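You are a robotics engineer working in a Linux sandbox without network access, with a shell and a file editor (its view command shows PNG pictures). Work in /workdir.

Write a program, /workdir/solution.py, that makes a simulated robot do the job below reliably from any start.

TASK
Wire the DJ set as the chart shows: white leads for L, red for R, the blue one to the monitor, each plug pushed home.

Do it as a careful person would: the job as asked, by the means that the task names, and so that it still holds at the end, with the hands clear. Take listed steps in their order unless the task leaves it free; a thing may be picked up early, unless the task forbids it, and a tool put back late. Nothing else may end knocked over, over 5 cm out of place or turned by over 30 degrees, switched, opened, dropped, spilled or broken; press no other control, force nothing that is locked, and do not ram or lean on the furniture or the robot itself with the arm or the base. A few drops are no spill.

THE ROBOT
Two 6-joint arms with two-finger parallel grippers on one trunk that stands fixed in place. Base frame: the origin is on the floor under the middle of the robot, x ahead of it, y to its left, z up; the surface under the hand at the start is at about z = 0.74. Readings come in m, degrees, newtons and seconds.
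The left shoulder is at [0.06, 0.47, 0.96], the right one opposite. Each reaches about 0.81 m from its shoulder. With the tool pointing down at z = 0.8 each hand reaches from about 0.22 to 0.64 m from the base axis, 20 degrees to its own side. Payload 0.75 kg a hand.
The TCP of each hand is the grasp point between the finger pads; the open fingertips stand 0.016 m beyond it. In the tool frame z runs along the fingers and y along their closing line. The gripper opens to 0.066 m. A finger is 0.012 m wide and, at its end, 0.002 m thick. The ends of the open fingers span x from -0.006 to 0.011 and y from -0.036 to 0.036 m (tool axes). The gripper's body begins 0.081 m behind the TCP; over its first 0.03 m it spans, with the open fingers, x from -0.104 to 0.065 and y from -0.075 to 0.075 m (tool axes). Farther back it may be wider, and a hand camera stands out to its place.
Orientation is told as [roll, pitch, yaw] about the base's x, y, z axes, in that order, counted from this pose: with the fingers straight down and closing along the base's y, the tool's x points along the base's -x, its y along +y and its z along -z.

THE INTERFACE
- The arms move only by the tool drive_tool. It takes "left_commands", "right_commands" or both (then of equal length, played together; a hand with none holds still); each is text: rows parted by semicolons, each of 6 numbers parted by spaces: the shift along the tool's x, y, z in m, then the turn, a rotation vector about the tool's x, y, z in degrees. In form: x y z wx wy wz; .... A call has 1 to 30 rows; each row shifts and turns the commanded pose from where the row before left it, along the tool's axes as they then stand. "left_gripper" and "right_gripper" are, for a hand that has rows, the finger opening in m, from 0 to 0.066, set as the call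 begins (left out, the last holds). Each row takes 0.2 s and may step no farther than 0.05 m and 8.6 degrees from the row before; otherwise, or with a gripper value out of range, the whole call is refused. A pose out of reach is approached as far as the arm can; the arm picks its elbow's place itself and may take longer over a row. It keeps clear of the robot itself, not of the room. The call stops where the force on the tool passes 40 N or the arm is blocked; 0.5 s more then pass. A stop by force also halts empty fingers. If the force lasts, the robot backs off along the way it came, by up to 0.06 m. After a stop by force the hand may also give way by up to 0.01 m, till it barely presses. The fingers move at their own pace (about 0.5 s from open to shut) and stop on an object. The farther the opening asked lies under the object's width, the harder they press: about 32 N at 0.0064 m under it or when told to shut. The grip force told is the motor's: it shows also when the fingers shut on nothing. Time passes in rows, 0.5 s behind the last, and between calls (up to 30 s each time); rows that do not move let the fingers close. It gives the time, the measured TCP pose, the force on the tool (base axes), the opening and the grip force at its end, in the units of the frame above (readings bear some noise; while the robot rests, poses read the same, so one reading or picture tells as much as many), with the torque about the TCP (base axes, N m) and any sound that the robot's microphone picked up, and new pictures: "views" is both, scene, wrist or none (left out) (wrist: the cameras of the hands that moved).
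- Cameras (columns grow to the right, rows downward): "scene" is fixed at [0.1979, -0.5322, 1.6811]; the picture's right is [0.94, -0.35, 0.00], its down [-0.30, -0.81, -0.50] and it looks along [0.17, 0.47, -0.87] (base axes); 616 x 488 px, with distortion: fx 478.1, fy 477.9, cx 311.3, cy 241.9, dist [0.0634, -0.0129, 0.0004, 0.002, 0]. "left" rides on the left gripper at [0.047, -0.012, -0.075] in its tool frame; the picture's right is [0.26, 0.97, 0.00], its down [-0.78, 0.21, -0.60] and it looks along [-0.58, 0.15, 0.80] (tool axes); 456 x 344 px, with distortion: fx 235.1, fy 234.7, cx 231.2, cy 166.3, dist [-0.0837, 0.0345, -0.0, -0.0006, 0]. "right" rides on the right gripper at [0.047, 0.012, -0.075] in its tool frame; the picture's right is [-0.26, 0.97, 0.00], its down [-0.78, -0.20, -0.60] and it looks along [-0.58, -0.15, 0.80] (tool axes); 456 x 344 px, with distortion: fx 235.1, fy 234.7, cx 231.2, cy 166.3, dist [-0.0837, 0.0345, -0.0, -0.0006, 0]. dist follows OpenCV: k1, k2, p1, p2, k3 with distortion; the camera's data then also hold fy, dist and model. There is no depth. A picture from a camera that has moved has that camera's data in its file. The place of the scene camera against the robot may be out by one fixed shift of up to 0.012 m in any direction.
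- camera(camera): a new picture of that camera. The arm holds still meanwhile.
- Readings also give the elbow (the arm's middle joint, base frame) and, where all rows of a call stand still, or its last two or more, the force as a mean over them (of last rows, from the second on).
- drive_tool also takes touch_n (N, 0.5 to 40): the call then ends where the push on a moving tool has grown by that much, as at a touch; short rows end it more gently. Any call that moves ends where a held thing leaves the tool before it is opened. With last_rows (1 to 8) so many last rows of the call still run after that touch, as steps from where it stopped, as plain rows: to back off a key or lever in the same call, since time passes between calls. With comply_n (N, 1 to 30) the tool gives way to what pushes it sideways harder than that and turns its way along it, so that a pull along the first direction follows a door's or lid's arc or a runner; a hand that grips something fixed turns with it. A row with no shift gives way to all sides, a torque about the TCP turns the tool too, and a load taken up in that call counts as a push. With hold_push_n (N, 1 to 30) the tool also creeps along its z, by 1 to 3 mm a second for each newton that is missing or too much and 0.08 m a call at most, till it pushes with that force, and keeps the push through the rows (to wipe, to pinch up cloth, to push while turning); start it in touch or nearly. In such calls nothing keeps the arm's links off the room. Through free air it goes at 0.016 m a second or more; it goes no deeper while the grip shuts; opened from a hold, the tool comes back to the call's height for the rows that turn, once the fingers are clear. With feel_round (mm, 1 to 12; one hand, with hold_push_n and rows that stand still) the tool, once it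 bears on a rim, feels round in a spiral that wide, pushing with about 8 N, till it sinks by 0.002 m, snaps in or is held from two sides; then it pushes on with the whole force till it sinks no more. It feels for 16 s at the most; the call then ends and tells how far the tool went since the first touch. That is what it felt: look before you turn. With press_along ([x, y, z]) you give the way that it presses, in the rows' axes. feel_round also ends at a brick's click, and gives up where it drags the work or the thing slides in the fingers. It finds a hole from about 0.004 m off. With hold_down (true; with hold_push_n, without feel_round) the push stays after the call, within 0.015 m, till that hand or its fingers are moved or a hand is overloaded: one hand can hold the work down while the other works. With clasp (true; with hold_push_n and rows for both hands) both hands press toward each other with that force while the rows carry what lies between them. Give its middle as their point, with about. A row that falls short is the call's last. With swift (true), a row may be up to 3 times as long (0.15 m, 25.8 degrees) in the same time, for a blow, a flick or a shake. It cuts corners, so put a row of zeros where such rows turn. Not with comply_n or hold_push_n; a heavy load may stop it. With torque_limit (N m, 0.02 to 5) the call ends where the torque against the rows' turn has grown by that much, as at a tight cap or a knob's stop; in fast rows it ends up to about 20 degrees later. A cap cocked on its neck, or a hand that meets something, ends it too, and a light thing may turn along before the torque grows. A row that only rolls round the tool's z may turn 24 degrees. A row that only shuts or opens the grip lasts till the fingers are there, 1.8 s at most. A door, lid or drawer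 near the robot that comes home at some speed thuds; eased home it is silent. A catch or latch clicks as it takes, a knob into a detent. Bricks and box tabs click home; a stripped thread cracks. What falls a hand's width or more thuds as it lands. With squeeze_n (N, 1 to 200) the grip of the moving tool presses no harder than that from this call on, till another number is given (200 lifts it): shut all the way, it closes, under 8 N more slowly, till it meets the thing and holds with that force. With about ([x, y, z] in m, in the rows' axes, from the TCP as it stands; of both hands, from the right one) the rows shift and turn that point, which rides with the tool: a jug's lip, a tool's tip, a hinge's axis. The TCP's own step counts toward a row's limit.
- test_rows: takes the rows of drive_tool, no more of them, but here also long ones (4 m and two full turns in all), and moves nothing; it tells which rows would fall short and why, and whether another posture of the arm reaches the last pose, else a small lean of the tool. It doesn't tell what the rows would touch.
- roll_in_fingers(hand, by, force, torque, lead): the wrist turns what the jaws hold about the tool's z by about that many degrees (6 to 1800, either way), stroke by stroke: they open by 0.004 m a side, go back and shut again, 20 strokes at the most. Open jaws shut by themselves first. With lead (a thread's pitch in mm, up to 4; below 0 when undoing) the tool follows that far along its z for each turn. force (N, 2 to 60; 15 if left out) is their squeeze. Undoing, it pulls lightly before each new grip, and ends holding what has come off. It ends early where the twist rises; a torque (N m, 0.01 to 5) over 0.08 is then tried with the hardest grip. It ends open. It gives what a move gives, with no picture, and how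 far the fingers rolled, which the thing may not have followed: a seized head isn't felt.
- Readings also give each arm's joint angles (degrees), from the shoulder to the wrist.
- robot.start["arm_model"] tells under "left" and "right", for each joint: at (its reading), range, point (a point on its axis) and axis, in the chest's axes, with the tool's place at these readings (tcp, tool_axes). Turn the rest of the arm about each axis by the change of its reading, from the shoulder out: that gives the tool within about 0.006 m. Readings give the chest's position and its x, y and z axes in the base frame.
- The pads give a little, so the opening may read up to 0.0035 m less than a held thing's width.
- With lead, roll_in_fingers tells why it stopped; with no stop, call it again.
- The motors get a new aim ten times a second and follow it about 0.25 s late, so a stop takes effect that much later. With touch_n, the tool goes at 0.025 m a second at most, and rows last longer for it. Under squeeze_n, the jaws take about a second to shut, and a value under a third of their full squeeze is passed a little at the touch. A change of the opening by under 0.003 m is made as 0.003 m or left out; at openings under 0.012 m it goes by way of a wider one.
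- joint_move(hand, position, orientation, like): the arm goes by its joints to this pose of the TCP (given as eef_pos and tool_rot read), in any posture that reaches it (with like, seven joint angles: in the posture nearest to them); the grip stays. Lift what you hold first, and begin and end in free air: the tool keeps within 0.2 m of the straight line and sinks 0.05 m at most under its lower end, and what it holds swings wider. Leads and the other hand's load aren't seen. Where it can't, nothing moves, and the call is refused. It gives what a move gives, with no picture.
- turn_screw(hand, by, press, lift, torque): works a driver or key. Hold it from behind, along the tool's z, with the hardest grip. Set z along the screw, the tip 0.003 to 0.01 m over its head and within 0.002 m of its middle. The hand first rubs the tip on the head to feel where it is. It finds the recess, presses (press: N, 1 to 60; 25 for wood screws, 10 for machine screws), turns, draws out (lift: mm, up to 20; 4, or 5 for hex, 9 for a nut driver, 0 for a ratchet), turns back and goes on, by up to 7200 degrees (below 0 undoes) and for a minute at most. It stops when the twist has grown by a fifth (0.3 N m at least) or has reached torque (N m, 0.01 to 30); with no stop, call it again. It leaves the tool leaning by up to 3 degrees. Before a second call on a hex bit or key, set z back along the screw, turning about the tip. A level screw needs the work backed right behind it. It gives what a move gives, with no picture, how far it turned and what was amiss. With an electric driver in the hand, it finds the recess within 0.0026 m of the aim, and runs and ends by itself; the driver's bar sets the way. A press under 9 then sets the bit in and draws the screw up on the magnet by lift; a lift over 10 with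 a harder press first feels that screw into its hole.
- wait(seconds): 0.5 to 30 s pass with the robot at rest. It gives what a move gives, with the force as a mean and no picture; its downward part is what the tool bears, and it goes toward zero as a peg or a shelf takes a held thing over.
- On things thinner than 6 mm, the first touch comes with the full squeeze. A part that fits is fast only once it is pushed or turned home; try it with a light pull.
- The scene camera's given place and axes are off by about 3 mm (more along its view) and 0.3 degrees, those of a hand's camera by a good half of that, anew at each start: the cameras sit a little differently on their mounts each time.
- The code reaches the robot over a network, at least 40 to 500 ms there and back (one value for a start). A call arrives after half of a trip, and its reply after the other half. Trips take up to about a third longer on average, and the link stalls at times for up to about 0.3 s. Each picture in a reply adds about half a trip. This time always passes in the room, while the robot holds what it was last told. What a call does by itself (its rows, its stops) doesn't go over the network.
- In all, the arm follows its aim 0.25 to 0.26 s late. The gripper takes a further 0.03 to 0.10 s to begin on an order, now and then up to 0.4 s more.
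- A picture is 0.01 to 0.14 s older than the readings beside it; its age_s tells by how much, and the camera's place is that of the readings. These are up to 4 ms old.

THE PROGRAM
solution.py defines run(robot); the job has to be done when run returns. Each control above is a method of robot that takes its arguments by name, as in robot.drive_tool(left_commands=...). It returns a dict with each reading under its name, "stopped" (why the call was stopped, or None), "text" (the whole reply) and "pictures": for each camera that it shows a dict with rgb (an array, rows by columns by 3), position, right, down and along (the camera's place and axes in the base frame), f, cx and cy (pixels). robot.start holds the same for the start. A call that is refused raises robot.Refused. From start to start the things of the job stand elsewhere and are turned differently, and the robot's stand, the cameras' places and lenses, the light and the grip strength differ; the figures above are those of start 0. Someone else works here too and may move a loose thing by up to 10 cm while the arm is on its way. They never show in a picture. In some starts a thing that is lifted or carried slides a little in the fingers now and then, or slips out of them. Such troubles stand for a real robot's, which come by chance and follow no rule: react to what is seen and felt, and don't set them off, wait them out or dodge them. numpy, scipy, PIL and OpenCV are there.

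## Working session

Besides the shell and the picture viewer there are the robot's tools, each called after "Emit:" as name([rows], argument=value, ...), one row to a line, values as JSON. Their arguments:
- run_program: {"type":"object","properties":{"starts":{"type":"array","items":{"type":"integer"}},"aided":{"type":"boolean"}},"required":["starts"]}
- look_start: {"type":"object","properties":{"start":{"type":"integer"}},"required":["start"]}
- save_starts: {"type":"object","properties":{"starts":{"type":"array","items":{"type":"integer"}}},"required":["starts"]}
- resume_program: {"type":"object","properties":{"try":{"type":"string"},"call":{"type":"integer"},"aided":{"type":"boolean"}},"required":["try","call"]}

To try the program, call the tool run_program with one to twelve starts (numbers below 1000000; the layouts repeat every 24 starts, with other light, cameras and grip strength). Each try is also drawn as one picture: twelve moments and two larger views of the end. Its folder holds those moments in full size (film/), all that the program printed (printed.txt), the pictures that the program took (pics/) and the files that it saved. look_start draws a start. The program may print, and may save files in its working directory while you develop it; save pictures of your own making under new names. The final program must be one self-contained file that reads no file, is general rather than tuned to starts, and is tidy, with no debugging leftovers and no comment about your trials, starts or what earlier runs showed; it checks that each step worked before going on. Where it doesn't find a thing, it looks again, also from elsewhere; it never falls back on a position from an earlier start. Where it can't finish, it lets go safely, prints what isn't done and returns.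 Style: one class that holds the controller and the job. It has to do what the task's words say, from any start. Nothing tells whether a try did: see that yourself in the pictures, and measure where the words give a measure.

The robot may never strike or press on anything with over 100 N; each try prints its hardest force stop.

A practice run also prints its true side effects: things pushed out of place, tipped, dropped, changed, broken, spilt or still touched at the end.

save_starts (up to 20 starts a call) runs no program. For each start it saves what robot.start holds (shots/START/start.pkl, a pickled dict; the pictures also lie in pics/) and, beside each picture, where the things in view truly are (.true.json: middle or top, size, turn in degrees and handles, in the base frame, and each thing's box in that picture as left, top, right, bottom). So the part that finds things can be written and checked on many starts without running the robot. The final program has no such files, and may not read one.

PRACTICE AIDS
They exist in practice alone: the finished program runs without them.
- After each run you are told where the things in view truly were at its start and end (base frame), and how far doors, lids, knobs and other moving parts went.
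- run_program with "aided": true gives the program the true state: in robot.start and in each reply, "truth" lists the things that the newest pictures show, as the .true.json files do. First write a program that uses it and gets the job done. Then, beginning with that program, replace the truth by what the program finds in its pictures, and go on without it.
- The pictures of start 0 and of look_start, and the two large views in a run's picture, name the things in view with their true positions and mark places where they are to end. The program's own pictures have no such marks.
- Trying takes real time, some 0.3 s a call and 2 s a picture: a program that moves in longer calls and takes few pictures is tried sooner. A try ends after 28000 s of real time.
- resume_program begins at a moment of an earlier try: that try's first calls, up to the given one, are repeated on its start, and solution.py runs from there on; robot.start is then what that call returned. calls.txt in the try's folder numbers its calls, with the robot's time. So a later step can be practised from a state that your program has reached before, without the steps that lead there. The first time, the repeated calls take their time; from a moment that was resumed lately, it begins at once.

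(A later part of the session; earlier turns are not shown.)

```bash
cd /workdir; cat src/30_calib.py src/40_track.py src/50_pick.py
```

```text
    # ---- Calibration ----

    @staticmethod
    def sighting(view, centre):
        """A point in the camera's axes, which stays valid when the calibration changes."""
        return (centre - view.place) @ view.axes

    @staticmethod
    def seen_at(view, sighting, height):
        """Where a sighting's ray meets this height."""
        ray = view.axes @ sighting
        return view.place + ray * (height - view.place[2]) / ray[2]

    @staticmethod
    def find_row(rings, near=None):
        """The places of all sockets in the row that suits most of these (colour, centre) rings."""
        along = np.outer([s.along for s in SOCKETS.values()], Y)
        centres = np.array([centre for _, centre in rings])
        alike = np.array([[colour == s.colour for s in SOCKETS.values()] for colour, _ in rings])
        rows = [centres[i] - along[k] + along for i, k in np.argwhere(alike)]
        if near is not None:
            rows = [row for row in rows if abs(row[0, 1] - near[0, 1]) < 0.045] + [near]
        return max(rows, key=lambda row: (
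            np.exp(-(norm((centres[:, None] - row) * [0.5, 1, 0]) / 0.02)**2) * alike).max(axis=1).sum())

    def adjust(self, sightings, landmarks):
        """Fit the arms' joint offsets, the cameras' mounts and the landmarks to all sightings.

        The landmarks are the sockets in their row, then plugs on the table.  A sighting is (view,
        landmark's index, point in the camera's axes, relative doubt of its range).
        """
        views = list({id(s[0]): s[0] for s in sightings}.values())
        which_view = [[id(v) for v in views].index(id(s[0])) for s in sightings]
        which_mark, seen, range_doubt = (np.array([s[k] for s in sightings]) for k in (1, 2, 3))
        devices = np.array([socket.device for socket in SOCKETS.values()])
        stray = np.array([0.04 if DEVICES[name].loose else 0.002 for name in devices])
        in_row = 0.1**2 + (devices[:, None] == devices) * stray**2 + np.diag((0.0002 + 0.1 * stray)**2)
        in_height = 0.002**2 + np.eye(len(devices)) * 0.0003**2
        in_row = np.kron(in_row, np.diag([1, 1, 0])) + np.kron(in_height, np.diag([0, 0, 1]))
        arm_doubt = np.tile(np.repeat([0.04, 0.0015, 0.003], (6, 3, 3)), 2)
        plug_doubt = np.tile([0.1, 0.1, 0.0007], len(landmarks) - len(devices))
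        whiten = block_diag(np.diag(1 / arm_doubt), np.linalg.inv(np.linalg.cholesky(in_row)), np.diag(1 / plug_doubt))

        def misses(x):
            for arm, own in zip(self.arms.values(), x[:24].reshape(2, 12)):
                arm.offset, arm.mount_shift, arm.mount_turn = own[:6].copy(), own[6:9].copy(), own[9:].copy()
            for view in views:
                self.place_camera(view)
            places, axes = np.array([v.place for v in views]), np.array([v.axes for v in views])
            local = np.einsum("ni,nij->nj", x[24:].reshape(-1, 3)[which_mark] - places[which_view], axes[which_view])
            return np.column_stack([(unit(local) - unit(seen)) / 0.002,
                                    (norm(local) / norm(seen) - 1) / range_doubt])

        expected = np.r_[np.zeros(24), np.ravel(landmarks)]
        x = expected.copy()
        x[:24] = np.concatenate([np.r_[a.offset, a.mount_shift, a.mount_turn] for a in self.arms.values()])
        for tolerance in (40, 15, 6, 3, 2, 1.5, 1.5):
            miss, bias = misses(x), whiten @ (x - expected)
            slope = np.zeros(miss.shape + x.shape)
            for k in range(24):
                slope[:, :, k] = (misses(x + 1e-6 * (np.arange(len(x)) == k)) - miss) / 1e-6
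            for k in range(3):
                moved = x + 1e-6 * np.r_[np.zeros(24), np.tile(np.eye(3)[k], len(landmarks))]
                slope[np.arange(len(miss)), :, 24 + 3 * which_mark + k] = (misses(moved) - miss) / 1e-6
            slope, miss_size = np.vstack([slope.reshape(-1, len(x)), whiten]), np.repeat(norm(miss), 4)
            trust = 1 / (1 + np.r_[miss_size / tolerance, bias / 3]**2)
            x -= np.linalg.solve((slope.T * trust) @ slope, (slope.T * trust) @ np.r_[miss.ravel(), bias])
        return x[24:].reshape(-1, 3), np.median(norm(misses(x)[:, :3]))

    def match_rings(self, rings, gate):
        """Name the (view, colour, sighting) rings; their sightings for adjust, and the row."""
        placed = [(colour, self.seen_at(view, sighting, SOCKET_HEIGHT)) for view, colour, sighting in rings]
        row, sightings = self.find_row(placed), []
        for side in SIDES:
            own = [k for k, ring in enumerate(rings) if ring[0].side == side]
            own_row = self.find_row([placed[k] for k in own], row)
            for k in own:
                gaps = [norm((place - placed[k][1]) * [0.5, 1, 0]) + (socket.colour != placed[k][0])
                        for place, socket in zip(own_row, SOCKETS.values())]
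                index = int(np.argmin(gaps))
                if gaps[index] < gate + 0.06 * DEVICES[list(SOCKETS.values())[index].device].loose:
                    sightings.append((rings[k][0], index, rings[k][2], 0.03))
        return sightings, list(row)

    def calibrate(self, views):
        """Calibrate both arms on the rings and plugs in these views and note where the row stands."""
        for heights, gate in (((-0.04, -0.02, 0, 0.02, 0.04), 0.04), ((-0.008, 0.008), 0.02)):
            grid = lattice(np.arange(0.38, 0.7, 0.003), np.arange(-0.3, 0.3, 0.002), np.add(heights, SOCKET_HEIGHT))
            rings = [(view, ring.colour, self.sighting(view, ring.centre))
                     for view in views for ring in self.find_rings(view, grid + Y * view.place[1])]
            if min(sum(ring[0].side == side for ring in rings) for side in SIDES) < 8:
                return False
            self.adjust(*self.match_rings(rings, gate))
        plugs = [(view, plug.colour, self.sighting(view, plug.centre))
                 for view in views for plug in self.find_plugs(view) if plug.share > 0.75]
        for gate in (0.012, 0.005):
            sightings, landmarks = self.match_rings(rings, 0.012)
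            colours = [None] * len(landmarks)
            for view, colour, sighting in plugs:
                centre = self.seen_at(view, sighting, TABLE + BODY_RADIUS)
                gaps = [norm(place - centre) + (colour != c) for place, c in zip(landmarks, colours)] + [gate]
                sightings.append((view, int(np.argmin(gaps)), sighting, 1.0))
                if min(gaps) == gate:
                    landmarks.append(centre)
                    colours.append(colour)
            places, residue = self.adjust(sightings, landmarks)
        for name in DEVICES:
            own = [place for place, socket in zip(places, SOCKETS.values()) if socket.device == name]
            self.devices[name] = Record(centre=np.mean(own, axis=0), heading=0.0)
        return residue < 2

    # ---- Keeping track of the plugs ----

    def tour(self, stations, sides=SIDES):
        """Views from these stations; the right hand starts from the last, so the hands stay apart."""
        views = []
        for pair in zip(stations, stations[::-1]):
            goals = {side: self.station(side, *station) for side, station in zip(SIDES, pair) if side in sides}
            self.move({side: self.way(side, *goal) if self.devices else [goal] for side, goal in goals.items()},
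                      look=True)
            views += [self.view(side) for side in goals]
        return views

    def loose_plugs(self, views, colours):
        """The plugs that these views show on the table, each from its best view."""
        taken = [self.socket(name)[0] - self.socket(name)[1] * BODY_HALF
                 for name in SOCKETS if self.state[name] != "empty"]
        taken += [self.in_hand(side)[0] for side in SIDES if self.arms[side].held]
        found = []
        for view in views:
            for plug in self.find_plugs(view, colours):
                sight = unit(plug.centre - view.place)
                plug.worth = plug.share + min(plug.likeness, 1.0) - 0.4 * norm(plug.centre - view.place)
                if plug.worth > 1.15 and all(norm(np.cross(centre - view.place, sight)) > 0.012 for centre in taken):
                    found.append(plug)
        plugs = []
        for plug in sorted(found, key=lambda p: -p.worth):
            if not any(p.colour == plug.colour and norm(p.centre - plug.centre) < 0.012 for p in plugs):
                plugs.append(plug)
        return plugs

    def note(self, views, colours=COLOURS):
        """Match the plugs in these views to the known ones, so that each keeps its identity."""
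        found, held = self.loose_plugs(views, colours), [arm.held.plug for arm in self.arms.values() if arm.held]
        known = [p for p in self.plugs if p.colour in colours and not any(p is h for h in held)]
        cost = np.full((len(known), len(found) + len(known)), 9.0)
        for row, plug in enumerate(known):
            in_view = plug.centre is not None and any(
                self.sample(view, plug.centre + np.outer([-0.03, 0, 0.03], plug.axis))[:, SEEN].min() > 0.99
                and unit(view.place - plug.centre)[2] > 0.6 for view in views)
            cost[row, len(found) + row] = 0.1 if in_view else 0.02
            plug.seen &= not in_view
            for column, other in enumerate(found):
                gap = 0.1 if plug.centre is None else (norm(plug.centre - other.centre)
                                                       + 0.015 * norm(plug.axis - other.axis))
                if other.colour == plug.colour and self.within_lead(plug, other.centre, 0.04):
                    sure = np.clip((other.worth - 1.4) / 0.25, 0, 1)
                    cost[row, column] = min(gap, 0.03 + 0.25 * gap) * (4 - 3 * sure) - 0.2 * sure
        for row, column in zip(*linear_sum_assignment(cost)):
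            if column < len(found):
                known[row].centre, known[row].axis, known[row].seen = found[column].centre, found[column].axis, True

    def within_lead(self, plug, place, slack):
        """Whether a plug can lie at this place, given where its other end is plugged in."""
        if plug.socket is None:
            return True
        mouth, inward = self.socket(MATE[plug.socket])
        return norm(place - mouth + inward * BODY_HALF) < LEAD_LENGTH + slack

    def survey(self, thorough=False):
        """Look the table over, and again from elsewhere while a plug is missing that is needed next."""
        self.overview = []
        for stations in SURVEYS:
            self.overview += self.tour(stations)
            self.note(self.overview)
            if all(plug.seen for plug in self.plugs if thorough or plug.socket):
                break

    # ---- Picking up and laying down ----

    def in_hand(self, side):
        """The middle and the axis of the held plug in the base frame."""
        held, (place, rotation) = self.arms[side].held, self.pose(side)
        return place + rotation @ held.centre, rotation @ held.axis

    @staticmethod
    def grasp(plug, tilt, roll, along=GRIP_AT):
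        """The pose in which the shut pads lie on a plug and the fingertips on the table."""
        rotation = attitude(heading_of(plug.axis), tilt, roll)
        rise = turn(level(heading_of(plug.axis)) * roll) @ Z
        tips = np.vstack([(FINGER[:4] + Y * BODY_RADIUS) * [1, sense, 1] for sense in (1, -1)])
        place = plug.centre + plug.axis * along - rotation @ PAD
        place = place + rise * (TABLE - place[2] - (tips @ rotation[2]).min()) / rise[2]
        return Record(place=place, rotation=rotation, rise=rise, tilt=tilt, roll=roll)

    def plan_grasp(self, side, plug, tilts, most_roll):
        """The easiest grasp; a roll makes it shallow."""
        options = [self.grasp(plug, tilt, roll * DEG)
                   for tilt in tilts for roll in range(-most_roll, most_roll + 1, 5)]
        for option in options:
            option.cost = abs(option.roll) / (70 * DEG)
            option.poses = [(option.place + option.rise * height, option.rotation) for height in (0, 0.03)]
        return self.easiest(side, options, 0.026)

    def free_spot(self, view, plug):
        """Where along a plug, and how wide, the fingers find least in their way; whether a cord lies ahead."""
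        steps = np.arange(-34, 35) * 0.0015
        local = lattice(steps, steps, [0.0])[:, :, 0]
        tints, _ = self.table_map(view, plug.centre - Z * 0.002 + local @ turn(Z * heading_of(plug.axis)).T)
        clutter = np.clip((tints.max(axis=2) - 0.08) / 0.12, 0, 1)
        along, aside = local[..., 0], np.abs(local[..., 1])

        def trouble(option):
            swept = (np.abs(along - option[0]) < 0.009) & (aside > 0.0095) & (aside < option[1] / 2 + 0.005)
            return clutter[swept].mean() + 4 * abs(option[0] - GRIP_AT) + 6 * (0.026 - option[1])

        spot, opening = min(itertools.product(np.arange(-0.011, 0.01, 0.002), (0.02, 0.026)), key=trouble)
        ahead = (along > spot) & (along < PIN_TIP + 0.003) & (aside > 0.0095) & (aside < 0.014)
        return spot, opening, clutter[ahead].mean() > 0.06

    def pick(self, side, plug, tilt, most_roll):
        """Take a plug off the table and measure it in the fingers."""
        grasp, expected = self.plan_grasp(side, plug, [tilt], most_roll), plug.centre
        self.travel(side, grasp.place + grasp.rise * 0.065, grasp.rotation, opening=0.04, look=True)
        view = self.view(side)
        self.note([view], [plug.colour])
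        grasp = self.plan_grasp(side, plug, [tilt], most_roll)
        if not plug.seen or norm(plug.centre - expected) > 0.04 or grasp.ease < -1.8:
            raise RuntimeError("a %s plug is not where it was" % plug.colour)
        spot, opening, covered = self.free_spot(view, plug)
        grasp = self.grasp(plug, tilt, grasp.roll, spot)
        self.move({side: [(grasp.place + grasp.rise * 0.024, grasp.rotation)]}, 0.015, opening=opening, look=True)
        near = self.fit_plug(self.view(side), plug.colour, plug.centre, plug.axis)
        if near.share > 0.6:
            plug.centre, plug.axis = near.centre, near.axis
        grasp = self.grasp(plug, tilt, grasp.roll, spot)
        poses, sink = [(grasp.place + grasp.rise * 0.016, grasp.rotation)], 0.002
        for _ in range(3):
            self.feel(side, poses + [(grasp.place - Z * sink, grasp.rotation)], 0.005)
            short = self.pose(side)[0][2] - grasp.place[2]
            if short < 0.0012 + 0.008 * abs(grasp.roll):
                break
            poses, sink = [], sink + 0.002
        self.grip(side, 0.0)
        if abs(self.reply[side + "_opening"] - 0.0126) > 0.0022:
            self.grip(side, opening)
            raise RuntimeError("the fingers did not shut on a %s plug alone" % plug.colour)
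        place, rotation = self.pose(side)
        self.arms[side].held = Record(plug=plug, centre=(plug.centre - place) @ rotation * [1, 0, 1],
                                      axis=unit(plug.axis @ rotation * [1, 0, 1]))
        back = level(heading_of(plug.axis)) * -0.05 * covered
        poses = [(place + back + grasp.rise * 0.004, rotation)] if covered else []
        self.move({side: poses + [(place + back + grasp.rise * 0.055, rotation)]}, 0.015, look=True)
        self.measure_held(self.view(side))

    def measure_held(self, view):
        """Measure the held plug, which may have slid, and hide it in the view."""
        held, (place, rotation) = self.arms[view.side].held, view.tool
        best = None
        for slide, pitch in itertools.product((0, -0.005, 0.005, -0.011, 0.011), (0, -10, 10)):
            axis = rotation @ turn(Y * pitch * DEG) @ held.axis
            fit = self.fit_plug(view, held.plug.colour, place + rotation @ held.centre + axis * slide, axis,
                                -rotation[:, 2], (0.005, 0.001, 0.001, 2 * DEG, 4 * DEG))
            if not best or fit.share > best.share + 0.08:
                best = fit
            if best.share > 0.7:
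                break
        if best.share > 0.45:
            held.centre, held.axis = (best.centre - place) @ rotation, best.axis @ rotation
        centre, axis = place + rotation @ held.centre, rotation @ held.axis
        spokes = np.array([turn(axis * k * np.pi / 4) @ rotation[:, 1] for k in range(8)])
        for ends, radius in (((CONE_END, BODY_HALF), BODY_RADIUS), ((BODY_HALF, PIN_TIP), PIN_RADIUS)):
            self.hide(view, np.vstack([centre + axis * end + spokes * (radius + 0.0008) for end in ends]))
        return best.share > 0.45

    @staticmethod
    def holding(held, centre, heading, roll):
        """The tool's pose that puts the held plug level at this place and heading."""
        swing = np.cross(held.axis, -X)
        rotation = attitude(heading, 0.0, roll) @ turn(swing * np.arccos(-held.axis[0]) / max(norm(swing), 1e-9))
        return centre - rotation @ held.centre, rotation

    def lay_down(self, side, name=None):
        """Lay the held plug on a free spot of the table, from which it can be taken to the named socket."""
        held, (start, axis) = self.arms[side].held, self.in_hand(side)
        mixer = self.devices["mixer"].centre
        spots = []
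        for x, y, degrees in itertools.product(np.arange(0.29, mixer[0] - 0.09, 0.03),
                                               np.arange(-0.45, 0.46, 0.04), range(-90, 91, 45)):
            spot = Record(centre=np.array([x, mixer[1] + y, TABLE + BODY_RADIUS]), axis=level(degrees * DEG))
            spot.cost = norm(spot.centre - start) + 0.06 * norm(spot.axis - axis)
            if self.within_lead(held.plug, spot.centre, -0.06):
                spots.append(spot)
        grid = lattice(np.arange(0.22, 0.6, 0.0015), mixer[1] + np.arange(-0.52, 0.52, 0.0015), [TABLE + 0.003])[:, :, 0]
        clutter = grid[np.max([self.table_map(view, grid)[0].max(axis=2) for view in self.overview], axis=0) > 0.15]
        for spot in spots:
            spot.cost += min((norm(clutter - spot.centre - spot.axis * 0.008) < 0.032).sum() / 300, 0.6)
        best = None
        for spot in sorted(spots, key=lambda s: s.cost):
            options = [Record(cost=abs(roll) / 60, poses=[self.holding(held, spot.centre, heading_of(spot.axis), roll * DEG)])
                       for roll in (0, -10, 10)]
            option = self.easiest(side, options, 0.026)
            if option.ease > 0 and name:
                option.ease = min(self.plan(spot, name).ease, 0.6)
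            if not best or option.ease - spot.cost > best.ease - best.spot.cost:
                option.spot, best = spot, option
            if best.ease - best.spot.cost >= (0.6 if name else 1.0) - spot.cost:
                break
        place, rotation = best.poses[0]
        self.travel(side, place + Z * 0.02, rotation)
        self.feel(side, [(place + Z * 0.001, rotation)], 0.005)
        held.plug.centre, held.plug.axis = best.spot.centre, best.spot.axis
        self.release(side)

    def release(self, side, **options):
        """Open the fingers and draw them up and off the plug."""
        self.arms[side].held = None
        self.grip(side, 0.026)
        place, rotation = self.pose(side)
        rise = unit(Z - rotation[:, 1] * rotation[2, 1])
        self.move({side: [(place + rise * 0.02, rotation), (place + rise * 0.05 - X * 0.01, rotation)]}, 0.012, **options)
```

```bash
cd /workdir; cat src/60_insert.py src/70_job.py; cat dev/tail_trace.py dev/rec.py dev/dbg.py dev/build.py
```

```text
    # ---- Plugging in ----

    def at_socket(self, held, name, gap, roll):
        """The tool's pose that holds a plug on a socket's axis, with this gap between tip and face."""
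        mouth, inward = self.socket(name)
        return self.holding(held, mouth - inward * (gap + PIN_TIP), heading_of(inward), roll)

    def plan_push(self, side, held, name):
        """The easiest roll for pushing a held plug home."""
        options = [Record(roll=roll * DEG, cost=abs(roll) / 160,
                          poses=[self.at_socket(held, name, gap, roll * DEG) for gap in (HOME, 0.025)])
                   for roll in range(-35, 36, 7)]
        state, self.state[name] = self.state[name], "empty"
        best = self.easiest(side, options, 0.02)
        self.state[name] = state
        return best

    @staticmethod
    def usual_hold(tilt, along=GRIP_AT):
        """How a plug lies in fingers that have this tilt to it."""
        axis = np.array([-np.cos(tilt), 0.0, np.sin(tilt)])
        return Record(centre=PAD - axis * along, axis=axis)

    def tip_offset(self, side, name):
        """The gap between the held plug's tip and a socket's face, and the tip's miss of its axis."""
        (centre, axis), (mouth, inward) = self.in_hand(side), self.socket(name)
        offset = centre + axis * PIN_TIP - mouth
        return -offset @ inward, offset - inward * (offset @ inward)

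    def line_up(self, side, name):
        """Bring the held plug's tip just before a socket, by sight; the roll that was chosen."""
        held = self.arms[side].held
        place, rotation = self.at_socket(held, name, 0.065, self.plan_push(side, held, name).roll)
        for shift in (0 * X, Y * 0.03 * OUTWARD[side] - X * 0.03, Z * 0.04 - X * 0.05):
            self.travel(side, place + Z * 0.035 + shift, rotation, look=True)
            views = [self.view(side)]
            self.measure_held(views[0])
            if self.locate(name, views):
                break
        else:
            raise RuntimeError("the socket %s is not seen" % name)
        plan = self.plan_push(side, held, name)
        if plan.ease < -1.85:
            raise RuntimeError("this grip does not reach %s" % name)
        for gap in (0.026, 0.011):
            self.move({side: [self.at_socket(held, name, g, plan.roll) for g in (gap + 0.008, gap)]}, 0.008, look=True)
            views.append(self.view(side))
            self.measure_held(views[-1])
            mouth, inward = self.socket(name)
            if not self.refine(name, views, mouth, heading_of(inward)):
                raise RuntimeError("the socket %s was lost from sight" % name)
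        for gaps in ([0.003], [0.009, 0.003], [0.009, 0.003]):
            self.move({side: [self.at_socket(held, name, gap, plan.roll) for gap in gaps]}, 0.003)
            if norm(self.tip_offset(side, name)[1]) < 0.001:
                break
        return plan.roll

    def enter(self, side, name, roll):
        """Put the pin into the hole before it, feeling for that if need be."""
        arm = self.arms[side]
        self.feel(side, [self.at_socket(arm.held, name, -0.009, roll)], 0.002, touch_n=9)
        if self.tip_offset(side, name)[0] > -0.004:
            arm.command = self.joints(side)
            self.send({side: [arm.command] * 3}, hold_push_n=10, feel_round=4, press_along=arm.held.axis.tolist())
            self.check_grip(side)
            if self.tip_offset(side, name)[0] > -0.004:
                self.move({side: [self.at_socket(arm.held, name, 0.02, roll)]}, 0.005)
                return False
        return True

    def push(self, side, name, roll, force):
        """Push along a socket's axis: each joint is bent by just the share of the force that it bears."""
        arm, inward = self.arms[side], self.socket(name)[1]
        place, rotation = self.at_socket(arm.held, name, self.tip_offset(side, name)[0] - 0.003, roll)
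        q, load = self.solve(side, place, rotation), force * (inward - 0.05 * Z)
        jacobian = self.forward(side, q + arm.offset, True)
        bend = jacobian.T @ np.r_[load, np.cross(rotation @ arm.held.centre, load)] / STIFFNESS
        sliding = np.clip(np.linalg.solve(jacobian, np.r_[inward, 0, 0, 0]) / 0.5, -1, 1)
        command = q + arm.sag + arm.play * sliding + bend
        self.send({side: list(np.linspace(arm.command, command, 4)[1:]) + [command] * 2})
        self.check_grip(side)

    def push_home(self, side, name, roll):
        """Push the held plug ever harder until it snaps; follow it if its device gives way."""
        self.snapped, force, looked = False, 5.0, HOME
        for _ in range(30):
            before = self.tip_offset(side, name)[0]
            self.push(side, name, roll, force)
            gap = self.tip_offset(side, name)[0]
            if self.snapped or self.reply["stopped"] or force > 33:
                break
            if gap < looked - 0.003:
                self.reply = {**self.reply, "pictures": self.robot.camera(camera=side)["pictures"]}
                view, (mouth, inward) = self.view(side), self.socket(name)
                self.measure_held(view)
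                self.refine(name, [view], mouth + inward * (HOME + 0.006 - gap), heading_of(inward))
                looked = min(HOME, self.tip_offset(side, name)[0])
            if before - gap < 0.002:
                force += 5
        arm = self.arms[side]
        self.send({side: list(np.linspace(arm.command, self.joints(side) + arm.sag, 3)[1:])})

    def inspect(self, name, view):
        """The gap of the plug that a view shows in a socket, or None."""
        (mouth, inward), colour = self.socket(name), SOCKETS[name].colour
        fits = [self.fit_plug(view, colour, mouth - inward * (gap + PIN_TIP), inward, Z,
                              (0.005, 0.002, 0.001, 3 * DEG, 2 * DEG)) for gap in HOME + np.arange(4) * 0.006]
        best = max(fits, key=lambda fit: fit.share)
        return (mouth - best.centre) @ inward - PIN_TIP if best.share > 0.4 else None

    def finish(self, side, name, roll):
        """Push a plug home, let go of it and note how it sits."""
        self.push_home(side, name, roll)
        (centre, _), inward = self.in_hand(side), self.socket(name)[1]
        if self.snapped:
            self.devices[SOCKETS[name].device].centre += inward * ((centre - self.socket(name)[0]) @ inward + BODY_HALF)
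        self.state[name] = "home" if self.snapped else "in"
        self.release(side, look=True)
        self.inspect(name, self.view(side))

    def plug_in(self, side, name):
        for _ in range(3):
            roll = self.line_up(side, name)
            if self.enter(side, name, roll):
                return self.finish(side, name, roll)
        raise RuntimeError("the pin did not go into %s" % name)

    # ---- The job ----

    def prepare(self):
        """Calibrate the arms and find the devices and the plugs."""
        for side in SIDES:
            self.anchor(side)
        views = self.tour(CALIBRATION_TOUR) + self.tour(SURVEYS[0])
        for stations in SURVEYS[1:]:
            if self.calibrate(views) and all([self.locate(outer, views) for outer, _ in CHART[::2]]):
                break
            views += self.tour(stations)
        else:
            if not self.calibrate(views):
                raise RuntimeError("the row of devices was not found")
        self.overview = views[2 * len(CALIBRATION_TOUR):]
        self.note(views)

    def plan(self, plug, name, sides=SIDES):
        """The arm and tilt with which a plug is most easily both taken and pushed home."""
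        plans = []
        for side, degrees in itertools.product(sides, (12, 18, 24, 30, 36)):
            grasp = self.plan_grasp(side, plug, [degrees * DEG], 20)
            if grasp.ease > 0:
                grasp.ease = min(grasp.ease, self.plan_push(side, self.usual_hold(grasp.tilt), name).ease)
                grasp.ease *= 1 - abs(degrees - 22) / 80 if grasp.ease > 0 else 1
            plans.append(grasp)
        return max(plans, key=lambda plan: plan.ease)

    def rivals(self, plug):
        """The plugs that may be at the other end of a loose lead."""
        return [p for p in self.plugs if p.colour == plug.colour and p is not plug and p.socket is None]

    def choose(self):
        """The next plug, its socket and the plan: open leads first, then from the devices outward."""
        tasks, middle = [], self.devices["mixer"].centre[1]
        for plug in self.plugs:
            if plug.seen and plug.socket:
                tasks.append((1.0, plug, plug.socket, SIDES))
            elif plug.seen:
                end = np.sign(plug.centre[1] - middle)
                sides = SIDES if len(self.rivals(plug)) == 1 else [s for s in SIDES if OUTWARD[s] == end]
                for outer, inner in CHART:
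                    if SOCKETS[outer].colour == plug.colour and self.state[outer] == self.state[inner] == "empty":
                        long, facing = abs(SOCKETS[outer].along) > 0.3, SOCKETS[outer].along * end > 0
                        worth = plug.centre[0] + 0.1 * (middle - plug.centre[1]) * -end - 0.3 * long
                        if facing or long:
                            tasks.append((worth - 0.05 * (not facing), plug, outer if facing else inner, sides))
        best = None
        for worth, plug, name, sides in sorted(tasks, key=lambda task: -task[0]):
            if best and worth + 0.1 < best.worth:
                break
            plan = self.plan(plug, name, sides)
            plan.plug, plan.name = plug, name
            plan.worth = worth + (0.1 * plan.ease if plan.ease > 0 else -0.1) - 0.12 * plug.failures
            if not best or plan.worth > best.worth:
                best = plan
        return best

    def relay(self, plug, name):
        """Bring a plug that can't go straight to its socket to a better place on the table."""
        tilts = np.array([0, 10, 20, 30, 40]) * DEG
        grasp = max((self.plan_grasp(side, plug, tilts, 35) for side in SIDES), key=lambda g: g.ease)
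        if grasp.ease < -1.9:
            raise RuntimeError("a %s plug is out of reach" % plug.colour)
        self.pick(grasp.side, plug, grasp.tilt, 35)
        self.lay_down(grasp.side, name)

    def other_end(self, side, plug):
        """Draw the held plug's lead along the table and return the plug that follows."""
        rivals, mixer = self.rivals(plug), self.devices["mixer"].centre
        if len(rivals) == 1:
            return rivals[0]
        before = [p.centre for p in rivals]
        x = np.clip(self.in_hand(side)[0][0], 0.3, mixer[0] - 0.13)
        for height, stations in ((0.81, SURVEYS[0][1:]), (0.95, SURVEYS[1][1:])):
            end = np.array([x, mixer[1] + OUTWARD[side] * 0.53, height])
            options = [Record(cost=abs(degrees - 75) / 200 + abs(roll) / 200,
                              poses=[self.holding(self.arms[side].held, end, degrees * DEG * OUTWARD[side], roll * DEG)])
                       for degrees in (30, 45, 60, 75) for roll in (-20, 0, 20)]
            self.travel(side, *self.easiest(side, options, 0.014).poses[0])
            self.note(self.tour(stations, [OTHER[side]]), [plug.colour])
            self.check_grip(side)
            drawn = [p for p, was in zip(rivals, before) if p.seen and (was is None or norm(p.centre - was) > 0.03)
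                     and -0.07 < norm(p.centre - self.in_hand(side)[0]) - LEAD_LENGTH < 0.03]
            if len(drawn) == 1:
                return drawn[0]
        raise RuntimeError("the other end of a %s lead was not made out" % plug.colour)

    def connect(self, plan):
        """Take a plug to its socket and mark its lead's other plug for the matching one."""
        plug, side = plan.plug, plan.side
        if plan.ease < 0:
            return self.relay(plug, plan.name)
        self.pick(side, plug, plan.tilt, 20)
        partner = None if plug.socket else self.other_end(side, plug)
        self.plug_in(side, plan.name)
        self.plugs = [p for p in self.plugs if p is not plug]
        if partner:
            partner.socket = MATE[plan.name]

    def let_go(self):
        """Lay down whatever is held, or note where it fell."""
        for side, arm in self.arms.items():
            if arm.held and self.reply[side + "_opening"] > 0.004:
                self.lay_down(side)
            elif arm.held:
                centre, axis = self.in_hand(side)
                plug, arm.held = arm.held.plug, None
                plug.centre, plug.axis, plug.seen = np.r_[centre[:2], TABLE + BODY_RADIUS], axis, False

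    def wire(self):
        """Do the job and print what isn't done."""
        self.prepare()
        for _ in range(32):
            plan = self.choose()
            try:
                if plan:
                    self.connect(plan)
            except RuntimeError as setback:
                print("Setback:", setback)
                plan.plug.failures += 1
                self.let_go()
            if not self.plugs:
                break
            self.survey(thorough=not plan)
        self.move({side: self.way(side, *self.station(side, *SURVEYS[0][0])) for side in SIDES})
        undone = [name for name in SOCKETS if self.state[name] != "home"]
        print("Not done: " + ", ".join(undone) if undone else "All plugs are home.")


def run(robot):
    Wiring(robot).wire()


# ======== development tracer (not part of the program) ========
import copy, inspect as _inspect, pickle, time, traceback, os
_LOG = open('log.txt', 'w', buffering=1); _REC = open('rec.pkl', 'wb'); _W = [None]; _N = [0]
np.set_printoptions(suppress=True, linewidth=250, precision=1)
def _say(*a): print(*a, file=_LOG)
def _mm(v): return np.round(np.asarray(v, float) * 1000, 1)
def _light(w):
    return copy.deepcopy(dict(arms=w.arms, devices=w.devices, state=w.state, plugs=w.plugs))
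def _pack(r):
    r = dict(r); r['pictures'] = {k: {**p, 'rgb': cv2.imencode('.png', p['rgb'], [cv2.IMWRITE_PNG_COMPRESSION, 1])[1]} for k, p in r.get('pictures', {}).items()}
    return r
class _Proxy:
    def __init__(s, robot):
        s._r = robot; s.start = robot.start; s.Refused = robot.Refused
        pickle.dump((0, 'start', None, _pack(robot.start), None), _REC)
    def __getattr__(s, name):
        def call(**kw):
            st = [f.function for f in _inspect.stack(0)[1:] if f.function in vars(Wiring) and f.function not in ('send', 'wire', 'connect')][::-1]
            r = getattr(s._r, name)(**kw); _N[0] += 1
            hs = [h for h in SIDES if h + '_commands' in kw] or [kw.get('hand', kw.get('camera', 'left'))]
            _say(f"#{_N[0]} t{r.get('clock')} {'>'.join(st)}", *[f"{h[0]}{_mm(r[h+'_eef_pos'])} F{np.round(r[h+'_wrist_force']).astype(int)} o{r[h+'_opening']*1000:.1f}" for h in hs if h + '_eef_pos' in r],
                 'PIC' * bool(r.get('pictures')), 'HEARD ' + str(r['heard']) if r.get('heard') else '', 'STOP ' + r['stopped'][:170] if r.get('stopped') else '',
                 *[l for l in r['text'].split('\n') if ':' not in l[:45] or 'short' in l and 'stopped' not in l])
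            pickle.dump((_N[0], '>'.join(st), kw, _pack(r), _light(_W[0])), _REC); _REC.flush()
            return r
        return call
def _wrap(name, after):
    f = getattr(Wiring, name)
    def g(self, *a, **k):
        out = f(self, *a, **k)
        try: after(self, out, *a, **k)
        except Exception: _say('trace error', name, traceback.format_exc(limit=1))
        return out
    setattr(Wiring, name, g)
def _moved(w, out, goals, *a, **k):
    for h, poses in goals.items():
        p, R = w.pose(h); e = p - poses[-1][0]; r = turn_of(R @ poses[-1][1].T) / DEG
        if norm(e) > .002 or norm(r) > 1 or os.environ.get('ALLERR'): _say('     err', h[0], _mm(e), r, 'sag', w.arms[h].sag / DEG, 'play', w.arms[h].play / DEG)
_wrap('move', _moved)
_wrap('calibrate', lambda w, o, v: _say('  CAL', o, *[w.arms[h].offset / DEG for h in SIDES], *[_mm(w.arms[h].mount_shift) for h in SIDES], _mm(w.devices['mixer'].centre) if w.devices else ''))
_wrap('note', lambda w, o, v, c=COLOURS: _say('  NOTE', ' '.join((f"{p.colour[0]}{p.centre[0]*1000:.0f},{p.centre[1]*1000:.0f},{heading_of(p.axis)/DEG:.0f}" if p.centre is not None else p.colour[0]) + '?' * (not p.seen) + '*' * bool(p.socket) for p in w.plugs if p.colour in c)))
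_wrap('choose', lambda w, p: _say('== CHOOSE', *([p.name, p.side, p.plug.colour, _mm(p.plug.centre), 'ease %.2f tilt %.0f roll %.0f' % (p.ease, p.tilt / DEG, p.roll / DEG)] if p else [None])))
_wrap('free_spot', lambda w, o, *a: _say('  spot', _mm(o[:2]), o[2]))
def _held(w, o, v):
    h = w.arms[v.side].held; _say('  held', o, _mm(h.centre), 'tilt %.1f yaw %.1f' % (np.arctan2(h.axis[2], -h.axis[0]) / DEG, h.axis[1] / DEG), 'tip', _mm(h.centre + h.axis * PIN_TIP), 'share %.2f' % _W[1])
_wrap('measure_held', _held)
_W.append(0); _W.append(0)
def _fp(w, o, *a, **k): _W[1] = o.share
_wrap('fit_plug', _fp)
def _fr(w, o, *a, **k): _W[2] = o.share
_wrap('fit_ring', _fr)
_wrap('refine', lambda w, o, n, v, *a: _say('  ring', n, o, _mm(w.socket(n)[0]), '%.1f' % (heading_of(w.socket(n)[1]) / DEG), 'share %.2f' % _W[2], len(v)))
def _tip(w, o, side, name, *a):
    if w.arms[side].held:
        g, m = w.tip_offset(side, name); _say('  tip gap', _mm(g), 'miss', _mm(m), *(['force', a[1]] if len(a) > 1 else ['->', o]))
for _n in ('line_up', 'enter', 'push'): _wrap(_n, _tip)
_wrap('inspect', lambda w, o, n, v: _say('== RESULT', n, w.state[n], 'gap', None if o is None else _mm(o)))
_wrap('other_end', lambda w, o, *a: _say('  partner', None if o.centre is None else _mm(o.centre)))
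def _lg(w, o): _say('  let go')
_wrap('let_go', _lg)
_print = print
def print(*a, **k):
    if not k: _print('!!', *a, file=_LOG)
    _print(*a, **k)
def run(robot):
    w = _W[0] = Wiring(_Proxy(robot))
    try: w.wire()
    except Exception:
        _say(traceback.format_exc()); raise
from dbg import *
def recs(run,want=None):
    f=open(f'/workdir/runs/{run}/rec.pkl','rb'); out={}
    while True:
        try: n,st,kw,r,state=pickle.load(f)
        except Exception: break
        if n==0 or want is None or want(n,st,r): out[n]=Record(n=n,st=st,kw=kw,r=r,state=state)
    return out
def unpack(r): return {**r,'pictures':{k:{**p,'rgb':cv2.imdecode(p['rgb'],-1)} for k,p in r.get('pictures',{}).items()}}
def at(R,n):
    import copy
    w=Wiring(Record(start=unpack(R[0].r))); w.reply=unpack(R[n].r); vars(w).update(copy.deepcopy(R[n].state))
    if 'left_eef_pos' not in w.reply: w.reply={**R[max(k for k in R if k<n and 'left_eef_pos' in R[k].r)].r,**w.reply}
    return w
def rgb(w,h): return w.reply['pictures'][h]['rgb']
from core import *
import pickle,time
np.set_printoptions(suppress=True,linewidth=220,precision=2)
BGR=dict(white=(0,255,255),red=(0,255,0),blue=(255,0,255))
def canvas(view,rgb,k=2,gamma=.7):
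    im=cv2.resize(np.ascontiguousarray(rgb[...,::-1]),None,fx=k,fy=k,interpolation=cv2.INTER_CUBIC)
    im=(255*(im/255)**gamma).astype(np.uint8)
    cs,_=cv2.findContours(cv2.resize((view.layers[...,SEEN]>.5).astype(np.uint8),None,fx=k,fy=k),cv2.RETR_LIST,cv2.CHAIN_APPROX_SIMPLE)
    cv2.drawContours(im,cs,-1,(255,128,0),1); return im
def dots(im,view,P,col,k=2,r=0):
    for u in Wiring.project(view,np.atleast_2d(P)): cv2.circle(im,(int(round((u[0]+.5)*k-.5)),int(round((u[1]+.5)*k-.5))),r,col,-1)
def dplug(im,view,p,k=2,r=1): dots(im,view,Wiring.plug_outline(p.centre,p.axis,view.place,p.colour)[0],BGR[p.colour],k,r)
def dring(im,view,g,k=2,r=1):
    a=np.arange(16)*np.pi/8; dots(im,view,g.centre+RING_OUTER*(np.outer(np.cos(a),level(g.heading+np.pi/2))+np.outer(np.sin(a),Z)),BGR[g.colour],k,r)
def sheet(ims,f,cols,flip=True):
    ims=[np.ascontiguousarray(i[::-1,::-1]) if flip else i for i in ims]
    while len(ims)%cols: ims.append(ims[0]*0)
    cv2.imwrite('/workdir/v/'+f,np.vstack([np.hstack(ims[i:i+cols]) for i in range(0,len(ims),cols)]))
def true_plugs(log):
    T={}
    for r in log:
        th=r.get('truth',[]); ends=[np.array(k) for t in th if t['name'].endswith('lead') for k in t['corners']]
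        for t in th:
            if 'plug' in t['name']:
                c=np.array(t['centre']); e=min(ends,key=lambda k:abs(norm(k-c)-.036)) if ends else None
                if e is not None and abs(norm(e-c)-.036)<.003: T[tuple(c)]=Record(colour=t['name'].split()[0],centre=c-.0095*unit(c-e),axis=unit(c-e))
    return list(T.values())
def sview(p): 
    return Record(place=np.array(p['position']),axes=np.column_stack([p[k] for k in('right','down','along')]),dist=p['dist'],focal=np.array([p['f'],p['fy']]),middle=np.array([p['cx'],p['cy']]))
import glob,sys
src=''.join(open(f).read() for f in sorted(glob.glob('/workdir/src/[0-9]*.py')))
open('/workdir/dev/core.py','w').write(src)
tail=open(sys.argv[1]).read() if len(sys.argv)>1 else ''
open('/workdir/solution.py','w').write(src+tail)
```

```bash
cd /workdir; grep -v "joints allow" runs/012_start0/log.txt | cut -c1-230 | head -80; ls runs/012_start0 | head; ls runs/012_start0/film
```

```text
#1 t1.0 prepare>anchor l[ 335.9  111.3 1016.9] F[0 0 2] o65.9   
#2 t2.1 prepare>anchor r[ 364.4 -205.  1021.4] F[0 1 2] o65.9   
     err l [-1.6  1.1 -6.6] [0.7 0.5 0. ] sag [-0.  -0.7 -0.3 -0.   0.1 -0.1] play [0.2 1.1 0.5 0.3 0.3 0.2]
     err r [-0.4 -0.7 -2.4] [-0.1  0.3 -0.1] sag [ 0.1 -0.5 -0.3 -0.1  0.1  0. ] play [0.1 1.1 0.5 0.3 0.3 0.2]
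     err l [ 0.6  1.2 -4.2] [ 0.4  0.2 -0. ] sag [ 0.  -1.  -0.4  0.   0.1 -0. ] play [0.1 1.  0.5 0.3 0.4 0.2]
     err l [ 0.2 -1.   1.8] [-0.4 -0.1  0.1] sag [ 0.  -0.9 -0.4 -0.1  0.2 -0. ] play [0.1 1.  0.5 0.2 0.4 0.2]
     err r [ 0.6  0.5 -2.7] [-0.7  0.5  0.2] sag [-0.1 -0.6 -0.3  0.1  0.  -0.1] play [0.2 0.8 0.3 0.3 0.3 0.3]
     err l [ 0.5 -0.9  1.8] [-0.2 -0.4 -0.2] sag [-0.  -0.7 -0.4 -0.   0.2 -0. ] play [0.1 0.9 0.5 0.2 0.3 0.2]
     err r [ 0.4 -0.3 -2.6] [0.1 0.2 0.2] sag [-0.  -0.8 -0.3 -0.1  0.   0.2] play [0.1 0.8 0.4 0.2 0.3 0.2]
     err l [-0.3  0.4  3.1] [ 0.1 -0.3  0. ] sag [-0.  -0.5 -0.3  0.   0.  -0.1] play [0.1 0.8 0.5 0.2 0.3 0.2]
     err r [ 0.3 -0.9 -1.9] [-0.3 -0.2 -0.4] sag [-0.  -0.9 -0.4  0.   0.  -0.1] play [0.1 0.7 0.4 0.2 0.3 0.1]
     err l [-1.4  1.2 -2.1] [ 0.3  0.6 -0.2] sag [-0.  -0.6 -0.3 -0.  -0.   0.1] play [0.1 0.8 0.5 0.2 0.2 0.3]
     err r [-0.6  0.5 -3.9] [-0.3  0.3  0.1] sag [-0.1 -1.2 -0.4 -0.   0.1 -0.1] play [0.1 0.8 0.4 0.2 0.3 0.1]
     err l [-1.8  0.1 -1.6] [ 0.5  0.  -0.1] sag [-0.  -0.7 -0.4  0.  -0.2 -0.1] play [0.1 0.7 0.5 0.3 0.2 0.2]
     err r [-1.   0.7  2.5] [ 0.3 -0.7 -0.2] sag [-0.2 -0.7 -0.3  0.   0.1 -0.3] play [0.2 0.6 0.4 0.2 0.2 0.2]
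  CAL True [ 0.3  0.   0.1 -0.6 -1.   1.7] [ 1.   0.2 -0.1 -3.2 -0.1  0.6] [-0.1  0.6  0.6] [-1.4  0.5  0.6] [526.4 -30.3 783.7]
  ring DECK A OUT L True [526.5 237.3 783.7] 0.6 share 1.00 4
  ring DECK B OUT L True [ 526.6 -253.5  783.9] 0.3 share 1.00 3
  ring AMP IN L True [ 526.8 -403.8  783.9] 0.5 share 1.00 4
  ring MONITOR IN True [519.9 368.6 782.8] -0.8 share 0.88 2
  NOTE b311,-388,-89 w291,282,89 r330,370,91 w272,-267,-92 r389,-230,-88 b311,162,86 w422,-370,-88 r225,-303,-92 w500,-322,-89 r242,246,88 w467,227,95 r342,-179,-89 w359,177,104 r378,316,93
== CHOOSE DECK A OUT L left white [467.1 226.6 746.4] ease 0.81 tilt 18 roll -10
     err l [ 0.9  0.4 -2.9] [-0.1  0.1 -0.1] sag [ 0.1 -0.8 -0.4 -0.   0.  -0. ] play [0.1 0.6 0.5 0.3 0.1 0.2]
  NOTE w291,282,89 w272,-267,-92 w422,-370,-88 w500,-322,-89 w467,225,93 w359,177,104
  spot [-3. 26.] False
     err l [-1.7  1.2 -1.1] [ 0.5  0.3 -0. ] sag [ 0.  -0.9 -0.4  0.  -0.2 -0. ] play [0.1 0.6 0.5 0.3 0.2 0.2]
     err l [-2.4  0.7 -9.4] [0.7 0.9 0.1] sag [-0.  -1.2 -0.3 -0.  -0.2 -0.1] play [0.1 0.7 0.6 0.2 0.2 0.3]
  held True [ 1.5 -0.5  9.5] tilt 19.0 yaw -0.5 tip [-42.   -1.   24.4] share 0.83
     err r [ 0.6 -1.4 -1.7] [-0.3  0.  -0. ] sag [-0.2 -0.8 -0.4  0.1  0.1 -0.2] play [0.2 0.6 0.4 0.2 0.2 0.2]
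  NOTE w291,282,89 w272,-268,-92 w422,-370,-88 w455,-29,-78 w467,223,93 w359,177,104
  partner [454.5 -29.2 747.1]
     err r [-1.4  0.1  1.6] [-0.1 -0.4  0. ] sag [-0.2 -0.6 -0.4  0.2  0.1 -0.3] play [0.2 0.5 0.4 0.2 0.2 0.2]
     err l [ 0.6 -0.6  2.4] [-0.4 -0.   0.4] sag [ 0.1 -1.  -0.4 -0.2 -0.   0.1] play [0.1 0.7 0.5 0.1 0.1 0.2]
  held True [ 0.9 -1.2 10. ] tilt 17.5 yaw -1.9 tip [-43.   -2.8  23.8] share 0.72
  held True [ 1.  -1.2 10.4] tilt 18.3 yaw -2.1 tip [-42.7  -2.9  24.9] share 0.71
  held True [ 0.9 -1.2 10.8] tilt 18.6 yaw -2.2 tip [-42.7  -3.   25.5] share 0.23
!! Setback: the socket DECK A OUT L is not seen
     err l [-1.6  1.3 -0.7] [ 0.3  0.1 -0.4] sag [ 0.  -1.  -0.5  0.1 -0.1 -0.2] play [0.1 0.8 0.5 0.1 0.2 0.1]
  let go
     err l [-0.6 -0.4  2.8] [-0.2 -1.2 -0.1] sag [-0.1 -0.9 -0.4  0.1 -0.1 -0.2] play [0.2 0.8 0.5 0.1 0.2 0.1]
     err r [ 1.3 -0.4 -2.3] [-0.1  0.4  0.3] sag [-0.1 -0.9 -0.3  0.1  0.1 -0.1] play [0.2 0.6 0.4 0.2 0.2 0.1]
     err l [ 1.  -0.2 -2.2] [0.3 0.3 0.1] sag [-0.1 -1.1 -0.2  0.2 -0.2 -0.1] play [0.2 0.7 0.5 0.1 0.2 0.1]
  NOTE b311,-388,-89 w290,283,87 r330,370,91 w273,-267,-92 r390,-229,-89 b311,162,86? w423,-370,-88 r225,-303,-92 w474,-52,-71 r242,246,88 w410,200,0 r343,-179,-89 w359,177,104 r379,316,91
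== CHOOSE DECK B OUT L right white [ 422.6 -369.9  746.7] ease 0.95 tilt 18 roll 0
     err l [-2.  -0.7  1.7] [-0.2 -0.6 -0. ] sag [-0.2 -0.8 -0.3  0.1 -0.2 -0.2] play [0.2 0.6 0.4 0.2 0.2 0.2]
     err r [-1.4 -1.4  0.7] [ 0.4  0.3 -0.3] sag [-0.1 -0.6 -0.5 -0.1  0.2  0.1] play [0.3 0.6 0.4 0.3 0.2 0.2]
  NOTE w290,283,87 w273,-267,-92 w421,-369,94 w474,-52,-71 w410,200,0 w359,177,104
  spot [-3. 20.] True
     err r [-1.9  0.4 -5.5] [-0.1  0.9  0.1] sag [ 0.  -0.9 -0.2  0.1 -0.1 -0.2] play [0.3 0.7 0.5 0.3 0.3 0.2]
  held True [ 1.8  0.7 10.7] tilt 20.4 yaw 0.1 tip [-41.3   0.8  26.7] share 0.50
  NOTE w290,283,87 w273,-267,-92 w421,-370,94 w474,-52,-71 w410,200,0 w359,177,104
     err l [ 2.   0.9 -1.9] [0.  0.3 0.2] sag [ 0.  -0.8 -0.4  0.1  0.1 -0.1] play [0.2 0.5 0.5 0.2 0.1 0.1]
  NOTE w289,282,85 w273,-267,-92 w421,-370,94 w474,-52,-71 w435,211,-43 w359,177,104?
!! Setback: the other end of a white lead was not made out
  let go
     err l [ 0.2 -0.9  2. ] [-0.1 -0.7  0. ] sag [-0.1 -0.6 -0.3  0.1 -0.  -0.2] play [0.1 0.6 0.5 0.2 0.2 0.1]
     err r [ 2.1 -1.2  0.3] [-0.  -0.3 -0. ] sag [ 0.1 -0.9 -0.2 -0.1 -0.3  0.2] play [0.2 0.8 0.5 0.2 0.2 0.2]
  NOTE b311,-388,-89 w290,283,87 r330,370,91 w273,-267,-90 r390,-229,-89 b311,162,86? w376,-183,133 r225,-303,-92 w474,-52,-71 r242,246,88 w435,211,-43 r343,-179,-89 w359,177,104? r378,315,93
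== CHOOSE DECK B OUT L right white [474.1 -52.  747.3] ease 0.56 tilt 12 roll 20
     err r [-1.7  1.1 -3.6] [0.1 0.3 0.2] sag [-0.  -0.7 -0.2 -0.1 -0.   0.1] play [0.2 0.6 0.5 0.2 0.2 0.2]
  NOTE w290,283,87 w273,-267,-90 w376,-183,133 w473,-52,-68 w435,211,-43 w359,177,104?
  spot [ 3. 26.] True
     err r [ 0.6 -2.1 -2.2] [-0.2  0.3 -0.4] sag [ 0.  -0.8 -0.1 -0.2 -0.2  0.1] play [0.2 0.6 0.5 0.3 0.2 0.2]
     err r [ -3.   -3.2 -16.7] [-1.3  1.  -0.4] sag [ 0.  -1.1  0.  -0.2 -0.3 -0.1] play [0.1 0.7 0.5 0.2 0.2 0.2]
  held True [9.2 1.1 9.9] tilt 15.7 yaw 0.8 tip [-35.1   1.8  22.4] share 0.78
     err l [-0.8  0.3 -2.5] [0.2 0.1 0.1] sag [-0.  -0.6 -0.5  0.1  0.2  0.1] play [0.2 0.5 0.5 0.1 0.3 0.3]
  NOTE w289,283,86 w273,-267,-90 w376,-183,133 w472,-52,-68 w435,211,-43 w359,177,104?
  NOTE w289,283,85 w273,-267,-90 w376,-183,133 w472,-52,-68 w435,211,-43? w359,177,104?
!! Setback: the other end of a white lead was not made out
     err r [-0.7 -0.6  1.8] [-0.   0.   0.3] sag [-0.1 -0.9 -0.1 -0.1 -0.3  0.1] play [0.2 0.7 0.5 0.3 0.1 0.2]
  let go
     err r [2.1 0.3 0.4] [-0.1 -0.4 -0.3] sag [-0.  -1.   0.1 -0.1 -0.3  0. ] play [0.2 0.7 0.4 0.3 0.1 0.3]
     err r [-0.4 -0.4  2.1] [-0.1 -0.6 -0.1] sag [-0.  -0.7  0.1  0.1 -0.3 -0. ] play [0.2 0.6 0.4 0.2 0.1 0.3]
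  NOTE b311,-388,-89 w290,283,86 r330,370,91 w273,-267,-90 r390,-229,-89 b311,162,86? w423,-100,12 r225,-303,-92 w410,-486,-88 r242,246,88 w435,211,-43? r343,-179,-89 w359,177,104? r378,315,93
== CHOOSE DECK A OUT R left red [378.3 315.  746.8] ease 0.97 tilt 24 roll 0
  NOTE r378,316,92 r390,-229,-89 r225,-303,-92 r242,246,88 r343,-179,-89 r378,315,93
  spot [-11.  26.] True
     err l [-1.5  1.5 -8.8] [0.6 0.6 0. ] sag [-0.1 -1.  -0.2 -0.1  0.  -0.1] play [0.2 0.6 0.4 0.2 0.3 0.2]
  held True [-6.2  0.3 14.5] tilt 23.2 yaw 0.3 tip [-48.5   0.5  32.6] share 0.93
     err l [-0.9  0.6 -1.8] [-0.1  0.2  0. ] sag [ 0.  -1.1 -0.3 -0.2  0.1 -0. ] play [0.2 0.6 0.4 0.2 0.2 0.1]
calls.txt
film
film.png
log.txt
pics
printed.txt
rec.pkl
solution.py
00_0s.png
01_70s.png
02_124s.png
03_178s.png
04_283s.png
05_400s.png
06_618s.png
07_853s.png
08_1054s.png
09_1235s.png
10_1523s.png
11_1732s.png
```

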